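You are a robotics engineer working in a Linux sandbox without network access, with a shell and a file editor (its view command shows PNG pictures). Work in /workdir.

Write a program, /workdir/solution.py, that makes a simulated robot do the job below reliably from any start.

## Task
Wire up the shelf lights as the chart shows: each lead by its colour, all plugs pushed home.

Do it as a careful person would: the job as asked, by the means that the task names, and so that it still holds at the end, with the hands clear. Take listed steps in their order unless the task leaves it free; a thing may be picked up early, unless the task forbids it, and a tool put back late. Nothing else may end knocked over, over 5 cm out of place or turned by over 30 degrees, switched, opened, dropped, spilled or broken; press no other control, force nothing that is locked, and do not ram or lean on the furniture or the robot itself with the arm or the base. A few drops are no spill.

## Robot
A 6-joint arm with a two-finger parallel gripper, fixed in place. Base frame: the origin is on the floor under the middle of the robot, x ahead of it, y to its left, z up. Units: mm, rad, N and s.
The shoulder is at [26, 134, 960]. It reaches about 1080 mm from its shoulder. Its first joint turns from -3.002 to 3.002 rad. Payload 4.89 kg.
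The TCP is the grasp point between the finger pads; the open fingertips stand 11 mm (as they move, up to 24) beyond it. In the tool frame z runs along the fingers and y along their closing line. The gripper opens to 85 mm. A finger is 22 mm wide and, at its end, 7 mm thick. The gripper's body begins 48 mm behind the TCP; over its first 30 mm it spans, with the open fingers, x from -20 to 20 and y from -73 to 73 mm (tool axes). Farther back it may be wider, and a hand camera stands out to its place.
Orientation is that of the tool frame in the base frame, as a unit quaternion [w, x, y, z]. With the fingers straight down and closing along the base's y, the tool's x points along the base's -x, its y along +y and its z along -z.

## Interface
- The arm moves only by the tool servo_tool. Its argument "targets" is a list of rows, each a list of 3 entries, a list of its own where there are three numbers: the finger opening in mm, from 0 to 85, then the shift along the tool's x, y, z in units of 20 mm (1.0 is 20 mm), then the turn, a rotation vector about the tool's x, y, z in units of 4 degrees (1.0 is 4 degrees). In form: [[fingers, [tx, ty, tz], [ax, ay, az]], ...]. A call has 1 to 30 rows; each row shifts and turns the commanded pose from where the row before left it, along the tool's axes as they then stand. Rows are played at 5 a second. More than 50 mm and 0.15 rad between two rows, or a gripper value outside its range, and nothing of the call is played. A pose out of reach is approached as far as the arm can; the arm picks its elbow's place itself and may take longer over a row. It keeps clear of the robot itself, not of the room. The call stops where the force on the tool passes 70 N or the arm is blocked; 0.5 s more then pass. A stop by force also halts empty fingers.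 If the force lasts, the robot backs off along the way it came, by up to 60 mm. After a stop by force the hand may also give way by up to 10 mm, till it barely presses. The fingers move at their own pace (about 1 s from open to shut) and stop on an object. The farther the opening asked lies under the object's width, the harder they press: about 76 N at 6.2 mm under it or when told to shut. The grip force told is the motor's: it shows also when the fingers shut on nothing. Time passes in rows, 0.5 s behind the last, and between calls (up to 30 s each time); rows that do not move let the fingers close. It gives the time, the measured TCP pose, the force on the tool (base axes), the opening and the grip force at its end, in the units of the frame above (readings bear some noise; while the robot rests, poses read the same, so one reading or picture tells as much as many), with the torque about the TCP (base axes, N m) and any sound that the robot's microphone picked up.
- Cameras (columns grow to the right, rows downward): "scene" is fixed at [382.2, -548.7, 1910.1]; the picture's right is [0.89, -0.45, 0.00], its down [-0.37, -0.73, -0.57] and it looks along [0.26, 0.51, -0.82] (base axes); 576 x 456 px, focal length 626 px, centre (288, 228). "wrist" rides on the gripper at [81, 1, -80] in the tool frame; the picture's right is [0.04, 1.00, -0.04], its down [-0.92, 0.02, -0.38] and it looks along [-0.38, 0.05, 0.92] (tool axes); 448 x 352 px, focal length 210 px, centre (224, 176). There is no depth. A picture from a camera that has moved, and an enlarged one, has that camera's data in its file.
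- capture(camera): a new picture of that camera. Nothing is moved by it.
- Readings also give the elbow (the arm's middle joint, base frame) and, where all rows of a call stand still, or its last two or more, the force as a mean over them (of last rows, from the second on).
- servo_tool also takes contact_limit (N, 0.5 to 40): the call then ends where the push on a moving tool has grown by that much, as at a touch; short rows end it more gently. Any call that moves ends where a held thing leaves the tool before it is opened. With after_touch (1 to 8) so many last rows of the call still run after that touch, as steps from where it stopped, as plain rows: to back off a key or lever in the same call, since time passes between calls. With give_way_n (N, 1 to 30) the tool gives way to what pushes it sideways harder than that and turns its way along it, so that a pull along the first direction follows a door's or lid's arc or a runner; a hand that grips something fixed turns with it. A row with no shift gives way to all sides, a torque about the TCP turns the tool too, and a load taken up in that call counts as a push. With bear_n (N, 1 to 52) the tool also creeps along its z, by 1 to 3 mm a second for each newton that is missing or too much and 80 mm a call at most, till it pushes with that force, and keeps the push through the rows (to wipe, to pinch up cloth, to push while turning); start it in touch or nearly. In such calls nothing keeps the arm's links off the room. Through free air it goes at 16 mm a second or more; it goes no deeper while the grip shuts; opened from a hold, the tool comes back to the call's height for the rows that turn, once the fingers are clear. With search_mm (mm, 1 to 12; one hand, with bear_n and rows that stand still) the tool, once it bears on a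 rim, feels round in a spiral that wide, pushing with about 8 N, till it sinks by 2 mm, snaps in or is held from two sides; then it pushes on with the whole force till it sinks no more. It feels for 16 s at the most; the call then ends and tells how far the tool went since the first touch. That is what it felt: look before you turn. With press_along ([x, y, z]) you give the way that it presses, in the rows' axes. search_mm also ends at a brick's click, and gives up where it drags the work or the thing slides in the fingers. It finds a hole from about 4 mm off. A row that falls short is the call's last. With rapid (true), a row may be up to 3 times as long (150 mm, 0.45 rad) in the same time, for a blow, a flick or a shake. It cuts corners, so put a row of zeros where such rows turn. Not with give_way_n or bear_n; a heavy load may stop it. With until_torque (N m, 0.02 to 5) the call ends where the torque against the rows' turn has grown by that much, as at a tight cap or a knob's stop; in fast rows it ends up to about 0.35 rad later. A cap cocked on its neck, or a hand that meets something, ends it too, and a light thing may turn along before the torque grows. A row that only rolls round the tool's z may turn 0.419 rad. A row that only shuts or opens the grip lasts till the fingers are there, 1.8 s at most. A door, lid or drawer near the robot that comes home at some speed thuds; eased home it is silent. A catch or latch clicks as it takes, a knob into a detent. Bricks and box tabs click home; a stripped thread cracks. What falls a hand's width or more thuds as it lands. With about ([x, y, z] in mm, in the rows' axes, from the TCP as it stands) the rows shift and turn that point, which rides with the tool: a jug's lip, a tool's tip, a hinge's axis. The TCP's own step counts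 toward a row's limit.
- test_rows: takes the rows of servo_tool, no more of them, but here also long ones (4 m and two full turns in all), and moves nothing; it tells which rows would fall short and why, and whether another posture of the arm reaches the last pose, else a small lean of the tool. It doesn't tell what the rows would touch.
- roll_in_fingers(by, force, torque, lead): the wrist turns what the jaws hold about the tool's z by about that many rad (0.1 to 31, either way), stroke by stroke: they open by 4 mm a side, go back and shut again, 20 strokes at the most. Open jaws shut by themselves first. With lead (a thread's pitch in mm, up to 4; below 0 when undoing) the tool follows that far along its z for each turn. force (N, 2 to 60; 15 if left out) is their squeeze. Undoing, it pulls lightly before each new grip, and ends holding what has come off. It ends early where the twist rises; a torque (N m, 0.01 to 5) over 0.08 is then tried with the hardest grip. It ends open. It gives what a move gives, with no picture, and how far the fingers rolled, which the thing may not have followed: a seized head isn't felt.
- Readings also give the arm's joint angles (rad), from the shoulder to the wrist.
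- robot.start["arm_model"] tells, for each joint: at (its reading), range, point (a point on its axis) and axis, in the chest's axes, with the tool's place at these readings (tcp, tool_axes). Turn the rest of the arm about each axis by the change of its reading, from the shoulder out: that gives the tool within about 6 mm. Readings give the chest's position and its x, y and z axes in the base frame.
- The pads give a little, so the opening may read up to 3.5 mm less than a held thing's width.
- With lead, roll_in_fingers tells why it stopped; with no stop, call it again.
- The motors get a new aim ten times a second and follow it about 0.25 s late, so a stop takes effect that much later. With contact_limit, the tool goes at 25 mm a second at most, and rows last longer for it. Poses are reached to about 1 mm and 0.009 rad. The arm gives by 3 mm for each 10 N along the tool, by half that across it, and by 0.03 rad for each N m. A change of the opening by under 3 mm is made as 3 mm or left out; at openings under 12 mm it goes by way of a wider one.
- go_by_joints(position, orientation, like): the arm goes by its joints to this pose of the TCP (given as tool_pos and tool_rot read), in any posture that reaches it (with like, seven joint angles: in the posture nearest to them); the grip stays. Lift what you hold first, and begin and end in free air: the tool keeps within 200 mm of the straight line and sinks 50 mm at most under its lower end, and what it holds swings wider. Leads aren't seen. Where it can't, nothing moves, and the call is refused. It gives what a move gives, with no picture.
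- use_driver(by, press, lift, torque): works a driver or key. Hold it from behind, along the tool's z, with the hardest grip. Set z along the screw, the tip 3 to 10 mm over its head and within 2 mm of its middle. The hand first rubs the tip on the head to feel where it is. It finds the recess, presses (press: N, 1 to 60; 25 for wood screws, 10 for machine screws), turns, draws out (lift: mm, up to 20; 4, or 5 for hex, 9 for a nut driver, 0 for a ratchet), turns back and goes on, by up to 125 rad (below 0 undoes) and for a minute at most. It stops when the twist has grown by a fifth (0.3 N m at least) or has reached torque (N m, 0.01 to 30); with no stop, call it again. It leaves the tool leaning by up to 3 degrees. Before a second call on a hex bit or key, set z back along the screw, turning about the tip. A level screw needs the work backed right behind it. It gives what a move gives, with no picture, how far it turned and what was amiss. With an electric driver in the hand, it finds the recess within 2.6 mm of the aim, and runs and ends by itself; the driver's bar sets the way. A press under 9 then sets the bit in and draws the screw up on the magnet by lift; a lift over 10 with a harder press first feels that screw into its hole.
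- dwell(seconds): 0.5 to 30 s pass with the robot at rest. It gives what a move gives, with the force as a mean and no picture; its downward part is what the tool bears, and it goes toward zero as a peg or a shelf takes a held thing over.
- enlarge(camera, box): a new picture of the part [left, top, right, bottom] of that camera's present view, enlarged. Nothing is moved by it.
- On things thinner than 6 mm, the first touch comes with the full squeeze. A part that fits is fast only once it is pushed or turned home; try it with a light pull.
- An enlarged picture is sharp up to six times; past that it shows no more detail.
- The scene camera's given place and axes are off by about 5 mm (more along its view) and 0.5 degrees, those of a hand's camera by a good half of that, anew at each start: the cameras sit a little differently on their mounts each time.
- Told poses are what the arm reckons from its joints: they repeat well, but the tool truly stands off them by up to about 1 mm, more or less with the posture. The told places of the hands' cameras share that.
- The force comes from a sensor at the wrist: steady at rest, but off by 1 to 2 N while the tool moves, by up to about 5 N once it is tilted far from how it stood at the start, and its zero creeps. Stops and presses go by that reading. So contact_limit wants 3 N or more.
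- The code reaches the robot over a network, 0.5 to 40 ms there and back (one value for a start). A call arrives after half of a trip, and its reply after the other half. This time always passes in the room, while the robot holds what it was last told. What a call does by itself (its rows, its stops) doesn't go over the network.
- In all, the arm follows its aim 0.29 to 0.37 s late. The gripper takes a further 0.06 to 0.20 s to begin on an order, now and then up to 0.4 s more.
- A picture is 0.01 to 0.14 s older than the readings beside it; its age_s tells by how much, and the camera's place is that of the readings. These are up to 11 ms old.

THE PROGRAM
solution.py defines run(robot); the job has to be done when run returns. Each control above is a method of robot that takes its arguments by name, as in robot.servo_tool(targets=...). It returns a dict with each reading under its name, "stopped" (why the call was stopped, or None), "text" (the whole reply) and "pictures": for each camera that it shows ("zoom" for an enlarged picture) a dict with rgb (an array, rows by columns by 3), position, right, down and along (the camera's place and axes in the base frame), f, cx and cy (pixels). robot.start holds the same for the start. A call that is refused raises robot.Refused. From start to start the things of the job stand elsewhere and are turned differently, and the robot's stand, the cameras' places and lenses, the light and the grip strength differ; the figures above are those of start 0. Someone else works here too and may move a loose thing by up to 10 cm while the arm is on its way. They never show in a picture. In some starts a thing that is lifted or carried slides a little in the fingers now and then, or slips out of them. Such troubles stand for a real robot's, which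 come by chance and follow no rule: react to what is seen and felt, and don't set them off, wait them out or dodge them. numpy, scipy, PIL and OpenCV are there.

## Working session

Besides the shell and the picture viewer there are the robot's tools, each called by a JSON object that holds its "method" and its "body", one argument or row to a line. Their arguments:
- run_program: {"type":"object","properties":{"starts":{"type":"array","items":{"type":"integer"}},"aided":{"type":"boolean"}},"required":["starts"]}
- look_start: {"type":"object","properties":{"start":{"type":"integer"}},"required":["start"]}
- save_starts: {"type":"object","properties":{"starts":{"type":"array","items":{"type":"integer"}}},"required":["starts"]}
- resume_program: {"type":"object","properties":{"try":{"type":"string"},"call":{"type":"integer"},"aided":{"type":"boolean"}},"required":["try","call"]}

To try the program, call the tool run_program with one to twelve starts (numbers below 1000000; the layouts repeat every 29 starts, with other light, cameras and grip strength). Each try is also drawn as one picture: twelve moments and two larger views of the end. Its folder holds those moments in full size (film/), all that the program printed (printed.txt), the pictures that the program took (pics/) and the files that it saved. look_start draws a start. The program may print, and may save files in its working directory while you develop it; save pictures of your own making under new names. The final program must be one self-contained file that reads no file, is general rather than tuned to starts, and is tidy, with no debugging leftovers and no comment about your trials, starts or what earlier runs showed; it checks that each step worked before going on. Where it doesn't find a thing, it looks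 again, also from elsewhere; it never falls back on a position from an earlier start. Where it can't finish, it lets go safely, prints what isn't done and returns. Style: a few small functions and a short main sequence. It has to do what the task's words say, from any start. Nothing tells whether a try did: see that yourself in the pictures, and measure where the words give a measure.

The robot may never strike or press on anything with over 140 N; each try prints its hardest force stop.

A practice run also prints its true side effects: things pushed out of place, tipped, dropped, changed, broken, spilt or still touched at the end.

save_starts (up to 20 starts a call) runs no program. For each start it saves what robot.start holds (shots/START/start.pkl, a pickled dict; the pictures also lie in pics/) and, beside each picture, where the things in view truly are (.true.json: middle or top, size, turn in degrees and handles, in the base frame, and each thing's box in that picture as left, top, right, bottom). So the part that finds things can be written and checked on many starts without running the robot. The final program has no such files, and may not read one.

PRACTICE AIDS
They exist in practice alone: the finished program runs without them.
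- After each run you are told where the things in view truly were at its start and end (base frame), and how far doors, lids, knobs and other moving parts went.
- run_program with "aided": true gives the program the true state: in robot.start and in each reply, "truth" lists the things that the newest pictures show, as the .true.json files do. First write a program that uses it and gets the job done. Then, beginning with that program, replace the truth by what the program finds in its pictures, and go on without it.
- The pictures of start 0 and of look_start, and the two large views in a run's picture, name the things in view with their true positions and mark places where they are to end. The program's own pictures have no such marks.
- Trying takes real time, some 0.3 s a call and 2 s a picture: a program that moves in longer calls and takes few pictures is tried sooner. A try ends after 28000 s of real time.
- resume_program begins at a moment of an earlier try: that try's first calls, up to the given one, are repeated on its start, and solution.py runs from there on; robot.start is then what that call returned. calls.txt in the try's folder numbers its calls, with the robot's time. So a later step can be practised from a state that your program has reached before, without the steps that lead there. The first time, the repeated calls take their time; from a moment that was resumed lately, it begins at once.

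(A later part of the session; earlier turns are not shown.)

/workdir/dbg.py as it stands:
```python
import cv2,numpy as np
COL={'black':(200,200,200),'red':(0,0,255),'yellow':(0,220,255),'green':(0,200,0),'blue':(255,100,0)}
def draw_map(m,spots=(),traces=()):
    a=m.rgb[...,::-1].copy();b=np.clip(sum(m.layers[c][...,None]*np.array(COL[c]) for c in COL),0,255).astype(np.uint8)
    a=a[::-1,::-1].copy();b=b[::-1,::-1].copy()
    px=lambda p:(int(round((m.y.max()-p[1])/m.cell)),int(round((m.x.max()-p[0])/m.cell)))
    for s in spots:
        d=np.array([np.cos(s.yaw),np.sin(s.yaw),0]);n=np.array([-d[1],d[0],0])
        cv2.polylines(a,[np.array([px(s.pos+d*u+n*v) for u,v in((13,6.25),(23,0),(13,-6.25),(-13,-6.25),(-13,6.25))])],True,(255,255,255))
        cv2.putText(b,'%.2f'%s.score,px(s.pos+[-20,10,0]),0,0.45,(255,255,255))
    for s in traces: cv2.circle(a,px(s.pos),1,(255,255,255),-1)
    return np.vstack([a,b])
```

{"method": "run_program", "body": {
  "starts": [30,88,61],
  "aided": true
}}

```text
start 30: the program ran to its end; ended at 138 s after 106 calls; force stops 0; side effects: none; picture: runs/019_start30/film.png
truly, at the start (base frame, mm): black lead middle [655.0, -69.0, 737.0]; black plug middle [655.0, 72.0, 740.0], turned 0.0 degrees; black plug middle [692.0, -199.0, 740.0], turned -145.0 degrees; red lead middle [737.0, -14.0, 740.0]; red plug middle [790.0, 108.0, 741.0], turned -138.0 degrees; red plug middle [779.0, -92.0, 741.0], turned 7.0 degrees; yellow lead middle [689.0, 429.0, 737.0]; yellow plug middle [724.0, 589.0, 740.0], turned -39.0 degrees; yellow plug middle [734.0, 260.0, 740.0], turned 15.0 degrees; green lead middle [763.0, 69.0, 737.0]; green plug middle [785.0, 269.0, 740.0], turned 141.0 degrees; green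 plug middle [740.0, -131.0, 740.0], turned 158.0 degrees; blue lead middle [746.0, 345.0, 737.0]; blue plug middle [777.0, 547.0, 740.0], turned -29.0 degrees; blue plug middle [704.0, 159.0, 740.0], turned -54.0 degrees
truly, at the end (base frame, mm): black lead middle [747.0, 464.0, 749.0]; black plug middle [851.0, 533.0, 769.0], turned 84.0 degrees; black plug middle [695.0, 340.0, 740.0], turned 5.0 degrees; red lead middle [737.0, -14.0, 739.0]; red plug middle [790.0, 108.0, 741.0], turned -134.0 degrees; red plug middle [779.0, -93.0, 741.0], turned 9.0 degrees; yellow lead middle [689.0, 429.0, 737.0]; yellow plug middle [724.0, 589.0, 740.0], turned -39.0 degrees; yellow plug middle [734.0, 260.0, 740.0], turned 15.0 degrees; green lead middle [763.0, 69.0, 737.0]; green plug middle [785.0, 269.0, 740.0], turned 157.0 degrees; green plug middle [740.0, -131.0, 740.0], turned 153.0 degrees; blue lead middle [746.0, 345.0, 737.0]; blue plug middle [777.0, 547.0, 740.0], turned -30.0 degrees; blue plug middle [702.0, 161.0, 740.0], turned -56.0 degrees; wiring chart middle [1059.0, 118.0, 865.0], turned -88.0 degrees
Not done: a plug has not snapped home on these leads: black, red, blue, green, yellow. failed steps 0 aside 0

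start 88: the program ran to its end; ended at 148 s after 111 calls; force stops 0; side effects: none; picture: runs/019_start88/film.png
truly, at the start (base frame, mm): black lead middle [672.0, -82.0, 737.0]; black plug middle [657.0, 58.0, 740.0], turned 151.0 degrees; black plug middle [692.0, -220.0, 740.0], turned 23.0 degrees; red lead middle [743.0, -7.0, 741.0]; red plug middle [799.0, 115.0, 741.0], turned -139.0 degrees; red plug middle [779.0, -97.0, 741.0], turned -4.0 degrees; yellow lead middle [692.0, 428.0, 737.0]; yellow plug middle [723.0, 596.0, 740.0], turned -27.0 degrees; yellow plug middle [735.0, 257.0, 740.0], turned 19.0 degrees; green lead middle [763.0, 69.0, 737.0]; green plug middle [785.0, 269.0, 740.0], turned 1.0 degrees; green plug middle [741.0, -131.0, 740.0], turned 0.0 degrees; blue lead middle [746.0, 345.0, 737.0]; blue plug middle [776.0, 556.0, 740.0], turned -23.0 degrees; blue plug middle [706.0, 140.0, 740.0], turned -35.0 degrees
truly, at the end (base frame, mm): black lead middle [738.0, 475.0, 749.0]; black plug middle [678.0, 357.0, 740.0], turned -39.0 degrees; red lead middle [743.0, -7.0, 741.0]; red plug middle [799.0, 115.0, 741.0], turned -139.0 degrees; red plug middle [779.0, -97.0, 741.0], turned -4.0 degrees; yellow lead middle [692.0, 428.0, 737.0]; yellow plug middle [723.0, 596.0, 740.0], turned -24.0 degrees; yellow plug middle [735.0, 257.0, 740.0], turned 18.0 degrees; green lead middle [763.0, 69.0, 737.0]; green plug middle [785.0, 269.0, 740.0], turned 1.0 degrees; green plug middle [741.0, -131.0, 740.0], turned 0.0 degrees; blue lead middle [746.0, 345.0, 737.0]; blue plug middle [776.0, 556.0, 740.0], turned -23.0 degrees; blue plug middle [706.0, 140.0, 740.0], turned -35.0 degrees; wiring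 chart middle [1059.0, 118.0, 865.0], turned -88.0 degrees
Not done: a plug has not snapped home on these leads: black, red, blue, green, yellow. failed steps 0 aside 0

start 61: the program ran to its end; ended at 144 s after 112 calls; force stops 0; side effects: none; picture: runs/019_start61/film.png
truly, at the start (base frame, mm): black lead middle [519.0, 53.0, 745.0]; black plug middle [491.0, 189.0, 748.0], turned -175.0 degrees; black plug middle [560.0, -73.0, 748.0], turned -2.0 degrees; red lead middle [607.0, 43.0, 745.0]; red plug middle [643.0, 174.0, 748.0], turned 144.0 degrees; red plug middle [645.0, -81.0, 748.0], turned 44.0 degrees; yellow lead middle [526.0, 503.0, 745.0]; yellow plug middle [532.0, 681.0, 748.0], turned 157.0 degrees; yellow plug middle [571.0, 331.0, 748.0], turned -170.0 degrees; green lead middle [599.0, 265.0, 745.0]; green plug middle [582.0, 453.0, 749.0], turned -138.0 degrees; green plug middle [538.0, 94.0, 748.0], turned -36.0 degrees; blue lead middle [461.0, 451.0, 745.0]; blue plug middle [486.0, 658.0, 748.0], turned -12.0 degrees; blue plug middle [533.0, 257.0, 748.0], turned 26.0 degrees
truly, at the end (base frame, mm): black lead middle [470.0, 675.0, 754.0]; black plug middle [603.0, 710.0, 776.0], turned -6.0 degrees; black plug middle [376.0, 649.0, 684.0], turned 175.0 degrees; red lead middle [607.0, 43.0, 745.0]; red plug middle [643.0, 174.0, 748.0], turned 144.0 degrees; red plug middle [645.0, -81.0, 748.0], turned 44.0 degrees; yellow lead middle [526.0, 503.0, 745.0]; yellow plug middle [532.0, 681.0, 748.0], turned 157.0 degrees; yellow plug middle [571.0, 331.0, 748.0], turned -170.0 degrees; green lead middle [599.0, 265.0, 745.0]; green plug middle [582.0, 453.0, 749.0], turned -138.0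 degrees; green plug middle [538.0, 94.0, 748.0], turned -36.0 degrees; blue lead middle [469.0, 468.0, 745.0]; blue plug middle [483.0, 680.0, 748.0], turned -5.0 degrees; blue plug middle [528.0, 264.0, 748.0], turned 20.0 degrees; wiring chart middle [906.0, 471.0, 867.0], turned -67.0 degrees
Not done: a plug has not snapped home on these leads: black, red, blue, green, yellow. failed steps 0 aside 0
```

```bash
cd /workdir && for s in 30 88 61; do grep -hE 'push|press|search|again|seat|table' runs/019_start$s/log.txt | cut -c1-90 | head -16; done
```

```text
table -0.5 edge -210.0
   push snap 1 off [ 2.5 -0.1 -0.6] [-4.  -0.8  0.5] 12.4
   seat 0 [-2.  -0.4  0. ] 0.0 0.86
table -0.2 edge -210.0
   push snap 0 off [-3.8  0.1  0.1] [-1.7  0.9  1. ] 12.5
      press 0 off [-3.8  0.2  0.1] [-12.   -3.2   2.1] 12.5
      press 0 off [-3.6  0.2  0.3] [-20.7  -4.5   3.6] 12.5
      press 0 off [-3.4  0.1  0.4] [-28.7  -4.6   4.2] 12.5
      press 1 off [0.6 0.1 0.1] [-26.7  -3.8   2.4] 12.5
   seat 0 [-2.2 -0.5  0. ] -0.01 0.88
table -0.2 edge -210.0
   push snap 1 off [ 0.9  0.3 -2.2] [-3.7 -1.9 -2.4] 12.4
   seat 0 [-0.5  0.   0. ] 0.0 0.97
```

```bash
cd /workdir && ls && cat build.sh && wc -l src/*.py && cat src/a_base.py
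```

```text
build.sh
dbg.py
ed.py
ev.py
lib0.py
mont.py
pics
runs
shots
solution.py
src
src_v1
st.py
start0
t1.py
t2.py
t3.py
t4.py
t5.py
t6.py
tc.py
v
#!/bin/bash
cd /workdir
if [ "$1" = final ]; then cat src/[a-e]_*.py | grep -v '#DEV' > solution.py; else cat src/[a-e]_*.py dbg.py src/z_dev.py > solution.py; fi
python3 -c "import solution"
  123 src/a_base.py
  147 src/b_survey.py
  144 src/c_see.py
  216 src/d_plan.py
  245 src/e_act.py
   35 src/x_exp.py
   33 src/z_dev.py
  943 total
"""Wire the shelf lights: find the sockets, then pick up each plug and push it home."""
from dataclasses import dataclass, replace

import cv2
import numpy as np
from scipy import ndimage
from scipy.optimize import least_squares
from scipy.spatial.transform import Rotation

UP = np.array([0.0, 0.0, 1.0])


def unit(v):
    return v / np.linalg.norm(v, axis=-1, keepdims=True)


def heading(yaw):
    return np.array([np.cos(yaw), np.sin(yaw), 0.0])


def wrap(angle, near=0.0):
    return near + (angle - near + np.pi) % (2 * np.pi) - np.pi


def tool_axes(angles):
    """Fingers down, facing along yaw, rolled about that heading and pitched forward."""
    yaw, pitch, roll = angles
    return Rotation.from_euler("ZXY", [yaw, roll, -pitch]).as_matrix() * [-1, 1, -1]


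class Arm:
    """Moves the tool in a level frame of choice; orientations are (yaw, pitch, roll)."""

    def __init__(self, robot):
        self.robot, self.opening, self.reply, self.snaps = robot, 85.0, robot.start, 0
        self.shoulder = np.add(robot.start["chest position"], robot.start["arm_model"]["point"][0])
        self.set_frame(np.zeros(3), 0.0)

    def set_frame(self, origin, yaw):
        self.origin, self.frame = origin, Rotation.from_euler("z", yaw).as_matrix()
        self.note(self.reply)

    def note(self, reply):
        self.reply, self.width = reply, reply["grip_width"]
        self.pos = (reply["tool_pos"] - self.origin) @ self.frame
        self.force = reply["wrist_force"] @ self.frame
        self.axes = self.frame.T @ Rotation.from_quat(np.roll(reply["tool_rot"], -1)).as_matrix()
        yaw, roll, pitch = Rotation.from_matrix(self.axes * [-1, 1, -1]).as_euler("ZXY")
        self.angles = self.unwound(self.pos, (yaw, -pitch, roll))

    def posture(self, pos, angles):
        """For a pose: the arm's bearing, its stretch and the cosine of its last joint's angle."""
        axes = tool_axes(angles)
        wrist = pos - 242 * axes[:, 2] - (self.shoulder - self.origin) @ self.frame
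        bearing = np.arctan2(wrist[1], wrist[0]) - np.arcsin(min(1, 134 / np.hypot(*wrist[:2])))
        across = heading(bearing + np.pi / 2)
        link = unit(np.cross(axes[:, 2], across))
        return bearing, np.linalg.norm(wrist - 100 * link - 134 * across), -axes[:, 0] @ link

    def reaches(self, pos, angles):
        _, stretch, twist = self.posture(pos, angles)
        return 200 < stretch < 803 and twist > np.cos(2.9)

    def unwound(self, pos, angles):
        return np.array([wrap(angles[0], self.posture(pos, angles)[0]), *angles[1:]])

    def rows(self, pos, angles, step, turn):
        shift, twist = pos - self.pos, self.unwound(pos, angles) - self.angles
        count = int(max(np.linalg.norm(shift) / step, np.linalg.norm(twist) / turn)) + 1
        axes = [tool_axes(self.angles + twist * i / count) for i in range(count + 1)]
        return [[self.opening, list(a.T @ shift / count / 20),
                 list(Rotation.from_matrix(a.T @ b).as_rotvec(degrees=True) / 4)]
                for a, b in zip(axes, axes[1:])]

    def move(self, pos, angles=None, step=40.0, rest=2, **options):
        """Go straight to the pose; False if something stopped the move."""
        rows = self.rows(pos, self.angles if angles is None else angles, step, 0.11)
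        rows += [[self.opening, [0, 0, 0], [0, 0, 0]]] * rest
        for i in range(0, len(rows), 30):
            self.note(self.robot.servo_tool(targets=rows[i:i + 30], **options))
            self.snaps += "snap" in self.reply["text"].partition("heard:")[2].split("\n")[0]
            if self.reply["stopped"]:
                return False
        return True

    def grip(self, opening):
        self.opening = float(opening)
        self.move(self.pos)


@dataclass
class View:
    """A wrist picture; the columns of axes are its right, down and along."""
    rgb: np.ndarray
    pos: np.ndarray
    axes: np.ndarray
    f: float
    centre: np.ndarray

    def corrected(self, error):
        return replace(self, pos=self.pos + self.axes @ error[:3],
                       axes=self.axes @ Rotation.from_rotvec(error[3:] / 1000).as_matrix())

    def in_frame(self, origin, frame):
        return replace(self, pos=(self.pos - origin) @ frame, axes=frame.T @ self.axes)

    def project(self, points):
        local = (points - self.pos) @ self.axes
        return self.centre + self.f * local[..., :2] / np.maximum(local[..., 2:], 1)

    def on_level(self, pixels, z):
        ray = (pixels - self.centre) / self.f @ self.axes[:, :2].T + self.axes[:, 2]
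        return self.pos + ray * (z - self.pos[2]) / ray[..., 2:]

    def sample(self, points, image=None):
        return cv2.remap(self.rgb if image is None else image, self.project(points).astype(np.float32), None,
                         cv2.INTER_LINEAR, borderMode=cv2.BORDER_REPLICATE)


def view_of(picture):
    axes = np.column_stack([picture[name] for name in ("right", "down", "along")])
    return View(picture["rgb"], np.array(picture["position"]), axes, picture["f"],
                np.array([picture["cx"], picture["cy"]]) - 0.5)
```

```bash
cd /workdir && cat src/e_act.py
```

```text
def tip_height(arm):
    return arm.pos[2] + (FINGERTIPS @ arm.axes[2]).min()


def rise(arm, height, **options):
    """Draw the hand up along its fingers' plane till the fingertips are at this height."""
    upward = np.cross(heading(arm.angles[0]), arm.axes[:, 1])
    return arm.move(arm.pos + upward * max(0, height - tip_height(arm)) / upward[2], step=12, rest=0, **options)


def let_go(arm):
    arm.grip(OPENING)
    rise(arm, 90)


def feel_table(bench, seen):
    """Touch a bare place of the table and count heights from there."""
    arm = bench.arm
    room = np.minimum(free_room(bench, seen, None), 35) - 0.04 * np.abs(seen.y - 250)
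    place = seen.grid.reshape(-1, 3)[room.argmax()]
    arm.move(place + 45 * UP, (0, 0, 0))
    touched = not arm.move(place + 5 * UP, step=2.5, contact_limit=4)
    print('table', tip_height(arm).round(1), 'edge', bench.edge) #DEV
    if touched and abs(tip_height(arm)) < 3:
        bench.sockets -= tip_height(arm) * UP
        arm.origin += tip_height(arm) * UP
        arm.note(arm.reply)
    rise(arm, 90)


def recheck(bench, grip):
    """Plan the grip anew from close by; None if the lead is no longer there."""
    colour, yaw = grip.colour, grip.spot.yaw
    pos = np.array([*grip.spot.pos[:2], CABLE / 2 if grip.behind else PLUG_RADIUS])
    seen = bench.close_up(pos, (grip.angles[0], 0))
    if grip.behind:
        spot = fit_outline(seen, colour, CABLE_OUTLINE, pos, yaw + np.linspace(-0.3, 0.3, 5), 4)
        spots = [fit_outline(seen, colour, CABLE_OUTLINE, s.pos, [s.yaw], 1) for s in trace_cable(seen, colour, spot)[:6]]
    else:
        spots = [plug for plug in find_plugs(seen, colour) if np.linalg.norm(plug.pos - pos) < 25][:1]
    show('close', seen, spots) #DEV
    heights = obstacle_heights(bench, seen, colour)
    grips = (plan_grip(bench, seen, heights, colour, spot, grip.behind + 6 * i) for i, spot in enumerate(spots))
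    return next(filter(None, grips), None)


def holds(arm, grip):
    return 0.6 < arm.width < 8 if grip.behind else 10.5 < arm.width < 15


def take(arm, grip):
    """Feel down to the table and shut the fingers. Gives the gripped spot in the tool frame, or None."""
    upward = np.cross(heading(grip.angles[0]), tool_axes(grip.angles)[:, 1])
    arm.move(grip.pos + 70 * upward, grip.angles, rest=0)
    arm.move(grip.pos + 28 * upward, grip.angles, step=15)
    arm.move(grip.pos - 4 * upward, grip.angles, step=2.5, contact_limit=4)
    height = tip_height(arm)
    print('   touch', height.round(1), 'off', (arm.pos - grip.pos).round(1), end=' ') #DEV
    if height > (2.5 if grip.behind else 9):
        return None
    arm.grip(0)
    print('width', arm.width) #DEV
    if not holds(arm, grip):
        return None
    grip.firm &= height < 2.2
    return (np.array([*grip.spot.pos[:2], min(height, 1.5) + arm.width / 2]) - arm.pos) @ arm.axes * [1, 0, 1]


def carry(arm, held, place, angles):
    """Bring the held spot to the place; False if the lead caught on something or slipped out."""
    pos = place - tool_axes(angles) @ held
    return arm.move(pos, angles, step=10, rest=0, contact_limit=6) or \
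        (arm.width > 0.6 and not arm.reaches(pos, angles))


def put_down(arm):
    if arm.width > 0.6:
        arm.move(arm.pos - (tip_height(arm) - 2) * UP, step=5, contact_limit=4)
    let_go(arm)


def move_aside(bench, seen, grip, held):
    """Lay the lead where its plug can be taken firmly."""
    arm = bench.arm
    for place, yaw in clear_places(bench, seen, grip):
        angles = (grip.angles[0] + yaw - grip.spot.yaw, grip.angles[1], 0)
        place = np.array([*place[:2], 16 if grip.behind else 30])
        plug = Spot(np.array([*(place + grip.behind * heading(yaw))[:2], PLUG_RADIUS]), yaw)
        if arm.reaches(place - tool_axes(angles) @ held, angles):
            again = plan_grip(bench, seen, np.zeros(seen.x.shape), grip.colour, plug)
            if again and again.firm:
                print('   aside', place, np.round(yaw, 2)) #DEV
                return rise(arm, place[2] - 4, contact_limit=6) and carry(arm, held, place, angles)
    return False


def press(arm, force):
    """Shift the hand a little toward pushing into the socket with this force, and not sideways."""
    arm.move(arm.pos + np.clip((arm.force + [force, 0, 0]) / [5, 8, 8], -4, 3), step=1.5)


def push_home(bench, index, held):
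    """Push the held plug in, harder step by step till it snaps. False if its pin finds no way in."""
    arm = bench.arm
    home = bench.sockets[index] - [BODY_HALF, 0, 0] - arm.axes @ held
    snaps = arm.snaps

    def entered():
        return arm.snaps > snaps or home[0] - arm.pos[0] < PIN_LENGTH - 2

    arm.move(home + [12, 0, 0], step=1.2, rest=0, contact_limit=24)
    print('   push snap', arm.snaps - snaps, 'off', (arm.pos - home).round(1), arm.force.round(1), arm.width) #DEV
    if not entered():
        arm.move(arm.pos, bear_n=20, search_mm=5, press_along=list(arm.axes[0]))
        print('   search snap', arm.snaps - snaps, 'off', (arm.pos - home).round(1), arm.force.round(1), arm.width) #DEV
    for _ in range(10):
        if arm.snaps == snaps and entered() and arm.force[0] > -56:
            press(arm, 64)
            print('      press', arm.snaps - snaps, 'off', (arm.pos - home).round(1), arm.force.round(1), arm.width) #DEV
    for _ in range(10):
        if arm.force[0] < -7:
            press(arm, 0)
            print('      ease', (arm.pos - home).round(1), arm.force.round(1), arm.width) #DEV
    if arm.snaps > snaps:
        bench.snapped.add(index)
    return entered()


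def plug_in(bench, seen, grip, held):
    """Carry the firmly held plug to its socket and push it home."""
    arm, index = bench.arm, bench.open_sockets(grip.colour)[0]
    socket, pitch = bench.sockets[index], grip.angles[1]
    angles = socket_angles(bench, index, pitch)
    route = [(np.array([min(grip.spot.pos[0], -60), grip.spot.pos[1], CARRY_HEIGHT]), grip.angles)]
    if not bench.anchors(grip.colour):
        route += [(place, (yaw, pitch, 0)) for place, yaw in drag_route(bench, seen, grip)]
    route += [(np.array([-70, socket[1], CARRY_HEIGHT]), angles), (socket - [34, 0, 0], angles)]
    if not (rise(arm, CARRY_HEIGHT - 10, contact_limit=6)
            and all(carry(arm, held, *pose) and holds(arm, grip) for pose in route)):
        return False
    arm.move(socket - [32, 0, 0] - tool_axes(angles) @ held, angles, contact_limit=6)
    snap_hand(bench, held, 'before') #DEV
    if not (holds(arm, grip) and push_home(bench, index, held)):
        snap_hand(bench, held, 'failed') #DEV
        arm.move(arm.pos - [40, 0, 0], step=3)
        outward = np.sign(socket[1] - bench.sockets[list(LEADS[grip.colour]), 1].mean())
        carry(arm, held, socket - [70, 0, 0], (outward * (-1.2 if bench.anchors(grip.colour) else 1.2), pitch, 0))
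        return False
    let_go(arm)
    bench.plugged.add(index)
    confirm(bench, index)
    return index in bench.plugged


def stands_out(bench, index):
    """How far the plug in this socket is seen to stand out; None if none of its colour is seen."""
    colour = next(colour for colour in LEADS if index in LEADS[colour])
    middle = bench.sockets[index] - [BODY_HALF, 0, 0]
    seen = bench.close_up(middle, (np.pi / 2,), 0.15)
    plug = fit_outline(seen, colour, SEATED_OUTLINE, middle - [3, 0, 0], [0], 4)
    show('seat', seen, [plug]) #DEV
    print('   seat', index, (plug.pos - middle).round(1), round(plug.yaw, 2), round(plug.score, 2)) #DEV
    return middle[0] - plug.pos[0] if plug.score > 0.55 and abs(plug.pos[1] - middle[1]) < 3 else None


def push_again(bench, index):
    """Grip the plug where it sits and push it home; False if the fingers shut on no plug."""
    arm, plug = bench.arm, Spot(PLUG_RADIUS * UP, 0)
    angles = next(filter(None, (socket_angles(bench, index, pitch) for pitch in PITCHES)))
    level = (0, angles[1], 0)
    held = (plug.pos - grip_position(plug, level)) @ tool_axes(level)
    pos = bench.sockets[index] - [BODY_HALF + 4, 0, 0] - tool_axes(angles) @ held
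    arm.move(pos - 50 * tool_axes(angles)[:, 2], angles)
    if arm.move(pos, angles, step=5, contact_limit=5):
        arm.grip(0)
    found = arm.width > 10.5
    print('   again', index, arm.width) #DEV
    if found and arm.opening == 0:
        push_home(bench, index, held)
    let_go(arm)
    return found


def confirm(bench, index):
    """A plug that snapped in and is seen not to have moved since is home; any other is pushed again."""
    gap = stands_out(bench, index)
    if index in bench.snapped and gap is not None and gap < bench.gaps.setdefault(index, gap) + 1.5:
        return
    bench.gaps.pop(index, None)
    if not push_again(bench, index):
        bench.plugged.discard(index)
        bench.snapped.discard(index)


def handle(bench, seen, planned):
    """Take a lead and either plug it in or lay it where that can be done."""
    arm = bench.arm
    grip = recheck(bench, planned)
    print('   recheck', grip and (grip.spot.pos.round(1), np.round(grip.angles, 2), round(grip.spot.score, 2), grip.firm)) #DEV
    held = take(arm, grip) if grip else None
    if held is not None: snap_hand(bench, held, 'taken') #DEV
    worked = held is not None and (plug_in if grip.firm else move_aside)(bench, seen, grip, held)
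    if arm.opening < OPENING:
        put_down(arm)
    rise(arm, 90)
    if not worked:
        print('   FAILED') #DEV
        bench.failed.append(planned.spot.pos)


def wire_up(bench):
    feel_table(bench, bench.overview())
    misses = 0
    for _ in range(60):
        seen = bench.overview(misses)
        grip = choose_grip(bench, seen)
        show('over', seen, sum((find_plugs(seen, c) for c in LEADS), []), grip) #DEV
        print(_, 't', bench.arm.reply['time'], grip and (grip.colour, grip.spot.pos.round(), round(grip.spot.yaw, 2), grip.behind, grip.firm, round(grip.cost, 1))) #DEV
        misses = 0 if grip else misses + 1
        if grip:
            handle(bench, seen, grip)
        if len(bench.plugged) == len(bench.sockets) or misses == 2:
            for index in sorted(bench.plugged):
                confirm(bench, index)
        if len(bench.plugged) == len(bench.sockets) or misses > 4:
            break


def run(robot):
    arm = Arm(robot)
    camera = Camera(robot, arm)
    measured = (measure_sockets(camera, rough) for rough in find_sockets(robot, camera))
    sockets = next((found for found in measured if found is not None), None)
    if sockets is None:
        print("Not done: the sockets were not found, so no lead is plugged in.")
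        return
    arm.grip(OPENING)
    bench = Bench(arm, camera, sockets)
    wire_up(bench)
    show('over', bench.overview(), []) #DEV
    arm.move(np.array([-160.0, 330, 250]), (0, 0, 0))
    missing = ", ".join(colour for colour in LEADS if not bench.snapped.issuperset(LEADS[colour]))
    print(f"Not done: a plug has not snapped home on these leads: {missing}." if missing else "All ten plugs are home.")
```

```bash
cd /workdir && cat src/d_plan.py
```

```text
class Bench:
    """What is known of the job: the sockets, which hold a plug, which snapped, and where grips failed."""

    def __init__(self, arm, camera, sockets):
        self.arm, self.camera = arm, camera
        self.plugged, self.snapped, self.gaps, self.failed = set(), set(), {}, []
        left = sockets[0] - sockets[-1]
        arm.set_frame(np.array([*sockets[-1, :2], sockets[:, 2].mean() - SOCKET_HEIGHT]), np.arctan2(-left[0], left[1]))
        self.sockets = (sockets - arm.origin) @ arm.frame
        self.edge = self.find_edge()

    def look_down(self, target, distance, times, yaws=(0,), pitch=-0.15):
        self.camera.aim(target, distance, *((yaw, lean, 0) for lean in np.arange(pitch, 0.7, 0.15) for yaw in yaws))
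        return self.camera.zoom(self.camera.pixels(target), times)

    def find_edge(self):
        """The x of the table's front edge: the strongest line along the rail."""
        view = self.look_down(np.array([-200.0, 250, 0]), 330, 1.3)
        grid = Map((-290, 80), (-120, 420), 0, 1.0).grid
        picture = np.log(view.sample(grid) + 10.0)
        change = np.linalg.norm(picture[6:] - picture[:-6], axis=2)
        return grid[3 + ndimage.gaussian_filter1d(np.percentile(change, 40, axis=1), 2).argmax(), 0, 0]

    def paint(self, seen, view):
        behind = seen.grid + (view.pos - seen.grid) * (BOX_HEIGHT - seen.grid[..., 2:]) / view.pos[2]
        free = (seen.x > self.edge + 3) & ~by_rail(seen.grid, 1) & ~by_rail(behind, 0)
        seen.add(view, free & self.camera.shows(view, seen.grid))

    def overview(self, misses=0):
        """A map of the table before the rail; after misses it is taken from other places."""
        seen = Map((self.edge, -300), (70, 915), 5, 1.0)
        stations = [-20, 215, 450, 690] if misses % 2 == 0 else [-170, 100, 330, 570, 740]
        for y in stations[::1 if self.arm.pos[1] < 330 else -1]:
            self.paint(seen, self.look_down(np.array([-125.0 + 20 * (misses % 3), y, 0]), 340, 1.45))
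        return seen

    def close_up(self, pos, *orientation):
        seen = Map(pos - 60, pos + 60, pos[2], 0.5)
        self.paint(seen, self.look_down(pos, 200, 2.4, *orientation))
        return seen

    def open_sockets(self, colour):
        return [index for index in LEADS[colour] if index not in self.plugged]

    def anchors(self, colour):
        return [self.sockets[index] for index in LEADS[colour] if index in self.plugged]


OPENING = 20.0
CARRY_HEIGHT = 50.0
PITCHES = (0, 0.12, 0.24, 0.36, 0.48)
FINGERTIPS = patch((-11, 11), (OPENING / 2, OPENING / 2 + 7), 1.75) + 24 * UP
# Points on the underside of the hand in the tool frame: fingertips, fingers, knuckles and camera.
HAND = np.concatenate([FINGERTIPS, patch((-11, 11), (23, 23), 2) + 14 * UP, patch((-20, 20), (0, 24), 8) - 14 * UP,
                       patch((-14, 14), (36, 36), 7) - 20 * UP, patch((-14, 14), (42, 42), 7) - 27 * UP,
                       patch((62, 110), (0, 24), 8) - 64 * UP])


@dataclass
class Grip:
    """A way to take a lead: at its plug, or at its cable so far behind the plug."""
    colour: str
    spot: Spot
    behind: float
    pos: np.ndarray
    angles: tuple
    firm: bool
    cost: float


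def obstacle_heights(bench, seen, colour):
    """How high the other leads stand over each point of the map."""
    heights = np.zeros(seen.x.shape)
    for other in set(LEADS) - {colour}:
        layer = seen.layers[other]
        thick = ndimage.maximum_filter(cv2.GaussianBlur(layer, (0, 0), 4 / seen.cell), int(13 / seen.cell)) > 0.8
        height = np.where(thick, 2 * PLUG_RADIUS, CABLE)
        for anchor in bench.anchors(other):
            height = np.maximum(height, np.interp(np.hypot(seen.x, seen.y - anchor[1]), (50, 130), (42, 0)))
        heights = np.maximum(heights, height * (layer > 0.6))
    return heights


def free_room(bench, seen, colour):
    """The distance from each point of the map to another lead, the rail or the table's edge."""
    others = np.maximum.reduce([layer for other, layer in seen.layers.items() if other != colour])
    taken = ndimage.binary_opening(others > 0.6) | by_rail(seen.grid, 35) | (seen.x < bench.edge + 20)
    return ndimage.distance_transform_edt(~taken & np.isfinite(seen.range)) * seen.cell


def grip_position(spot, angles):
    """The TCP's place with the fingertips on the table round the spot, clear of a plug's front."""
    axes, ahead = tool_axes(angles), heading(angles[0])
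    tips = FINGERTIPS @ axes.T
    pos = spot.pos + ahead * (BODY_HALF - 3.5 - (tips @ ahead).max())
    upward = np.cross(ahead, axes[:, 1])
    return pos + upward * (-tips[:, 2].min() - pos[2]) / upward[2]


def socket_angles(bench, index, pitch):
    """The orientation in which a plug held at this pitch reaches the socket, or None."""
    held = (grip_position(Spot(PLUG_RADIUS * UP, 0), (0, pitch, 0)) - PLUG_RADIUS * UP) @ tool_axes((0, pitch, 0))
    choices = [(0, pitch, roll) for roll in (0, 0.12, 0.24, 0.36)]
    return next((a for a in choices if bench.arm.reaches(bench.sockets[index] - [8, 0, 0] + tool_axes(a) @ held, a)), None)


def plan_grip(bench, seen, heights, colour, spot, behind=0.0):
    """The best way to take the lead at this spot, or None. Only a firm grip will do for plugging in."""
    crossed = seen.read(heights, spot.pos + turned(patch((-14, 12), (0, 3)), spot.yaw)).mean() > 0.3
    if crossed or spot.score < 0.6 or spot.pos[0] < bench.edge + 8:
        return None
    leans = [(pitch, roll) for pitch in PITCHES for roll in (0, 0.08, -0.08, 0.16, -0.16, 0.24, -0.24)]
    grips = []
    for flip in (0, np.pi):
        for pitch, roll in [(0, 0)] if behind else leans:
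            angles = (spot.yaw + flip, pitch, roll)
            pos = grip_position(spot, angles)
            hand = pos + HAND @ tool_axes(angles).T
            tall = np.where(hand[:, 0] > 70, 300, BOX_HEIGHT) * by_rail(hand, 2)
            rest = (np.maximum(seen.read(heights, hand), tall) - hand[:, 2]).max()
            if rest + 17 * abs(roll) > (0.5 if behind else CABLE + 0.2) or not bench.arm.reaches(pos + 25 * UP, angles):
                continue
            firm = not (behind or flip or abs(roll) > 0.1) and \
                socket_angles(bench, bench.open_sockets(colour)[0], pitch) is not None
            cost = (not firm) + 0.7 * (rest > 0.5) + 0.5 * pitch + 2 * abs(roll) + 0.05 * flip
            grips.append(Grip(colour, spot, behind, pos, angles, firm, cost))
    return min(grips, key=lambda grip: grip.cost, default=None)


def hidden_ends(seen, colour, known):
    """The cable from each place on where it is lost from sight, apart from its known ends."""
    labels, count = ndimage.label((seen.layers[colour] > 0.5) & ~by_rail(seen.grid, 25))
    if not count:
        return []
    piece = seen.grid[labels == 1 + np.bincount(labels.flat)[1:].argmax()]
    seed = fit_outline(seen, colour, CABLE_OUTLINE, piece[len(piece) // 5], np.arange(12) * np.pi / 12, 3)
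    one, other = (trace_cable(seen, colour, Spot(seed.pos, seed.yaw + turn)) for turn in (0, np.pi))
    cables = [[replace(spot, yaw=spot.yaw + np.pi) for spot in a[::-1]] + b for a, b in ((one, other), (other, one))]
    return [cable for cable in cables if all(np.linalg.norm(cable[0].pos - end) > 65 for end in known)]


def loose_ends(bench, seen, colour):
    """For each loose end, the nearer to its socket first: its spots and how far they lie behind the plug."""
    anchors = bench.anchors(colour)
    plugs = [plug for plug in find_plugs(seen, colour)
             if all(np.hypot(*(plug.pos - anchor)[:2]) > 45 for anchor in anchors)][:2 - len(anchors)]
    ends = []
    for plug in plugs:
        cable = trace_cable(seen, colour, Spot(plug.pos - 24 * heading(plug.yaw), plug.yaw))
        ends.append([(plug, 0.0)] + [(spot, 24.0 + 6 * i) for i, spot in enumerate(cable) if 2 < i < 36])
    if len(plugs) + len(anchors) < 2:
        for cable in hidden_ends(seen, colour, anchors + [plug.pos for plug in plugs]):
            ends.append([(spot, 60.0 + 6 * i) for i, spot in enumerate(cable[:30])])
    first, second = bench.sockets[list(LEADS[colour]), 1]
    return sorted(ends, key=lambda end: end[0][0].pos[1] * (second - first))


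def lead_grips(bench, seen, colour):
    """All ways to take this lead now."""
    heights = obstacle_heights(bench, seen, colour)
    for rank, end in enumerate(loose_ends(bench, seen, colour)):
        for spot, behind in end:
            grip = plan_grip(bench, seen, heights, colour, spot, behind)
            if grip:
                grip.cost += 2.2 * rank + (0.5 + behind / 150 if behind else 0)
                grip.cost += 1.2 * sum(np.linalg.norm(spot.pos - place) < 25 for place in bench.failed)
                yield grip


def choose_grip(bench, seen):
    """The next grip: a half-done lead comes first, then the chart's leads in their order."""
    colours = sorted((c for c in LEADS if bench.open_sockets(c)), key=lambda c: len(bench.open_sockets(c)))
    best = None
    for rank, colour in enumerate(colours):
        if best and best.cost < 3 * rank:
            break
        grips = [replace(grip, cost=grip.cost + 3 * rank) for grip in lead_grips(bench, seen, colour)]
        best = min(grips + ([best] if best else []), key=lambda grip: grip.cost, default=None)
    return best


def drag_route(bench, seen, grip):
    """Places and yaws for a lead's first plug that leave its second one in free room, not beyond a plugged lead."""
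    first, second = bench.sockets[list(LEADS[grip.colour]), 1]
    way, length = np.sign(first - second), LENGTHS[grip.colour]
    turning = seen.y + way * (length - 8)
    slack = length - 12 - np.hypot(seen.x, seen.y - first)
    score = np.minimum(free_room(bench, seen, grip.colour), 38) - np.maximum(0.06 * slack, -0.3 * slack)
    for y in bench.sockets[list(bench.plugged), 1]:
        score -= 30 * (way * (second - y) > 0) * (way * (seen.y - y) < 35)
    score[(turning > bench.sockets[0, 1] + 15) | (turning < -110)] = -np.inf
    best = np.unravel_index(score.argmax(), score.shape)
    lane, end = np.clip(seen.x[best] + 15, bench.edge + 75, -65), turning[best]
    start = grip.spot.pos[1] + way * min(80, 0.4 * way * (end - grip.spot.pos[1]))
    print('   tail aim', seen.grid[best], score[best].round(), 'end', end) #DEV
    return [(np.array([lane, y, CARRY_HEIGHT]), way * 1.4) for y in (start, end) if way * (y - grip.spot.pos[1]) > 0]


def clear_places(bench, seen, grip):
    """Places and yaws to put the gripped spot down so that its plug lies free, the best first."""
    room, spot, options = free_room(bench, seen, grip.colour), grip.spot, []
    for place in seen.grid[25:int(-bench.edge) - 55:10, 200:-150:10].reshape(-1, 3):
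        back = spot.pos - place
        travel = np.linalg.norm(back)
        if travel > 320 or any(np.linalg.norm(place - anchor) > LENGTHS[grip.colour] - grip.behind - 25
                               for anchor in bench.anchors(grip.colour)):
            continue
        for yaw in [np.arctan2(back[1], back[0])] if grip.behind else spot.yaw + np.linspace(-1, 1, 5):
            bend, overhang = abs(wrap(yaw - spot.yaw)), max(0, bench.edge + 30 - place[0] + 90 * np.cos(yaw))
            if bend < 1.4 and travel > 0.8 * grip.behind:
                options.append((place, yaw, 0.06 * travel + 4 * bend + 0.2 * overhang))
    plugs = np.array([place + grip.behind * heading(yaw) for place, yaw, _ in options]).reshape(-1, 3)
    scores = np.minimum(seen.read(room, plugs), 32) - [cost for _, _, cost in options]
    return [options[i][:2] for i in np.argsort(-scores)]
```

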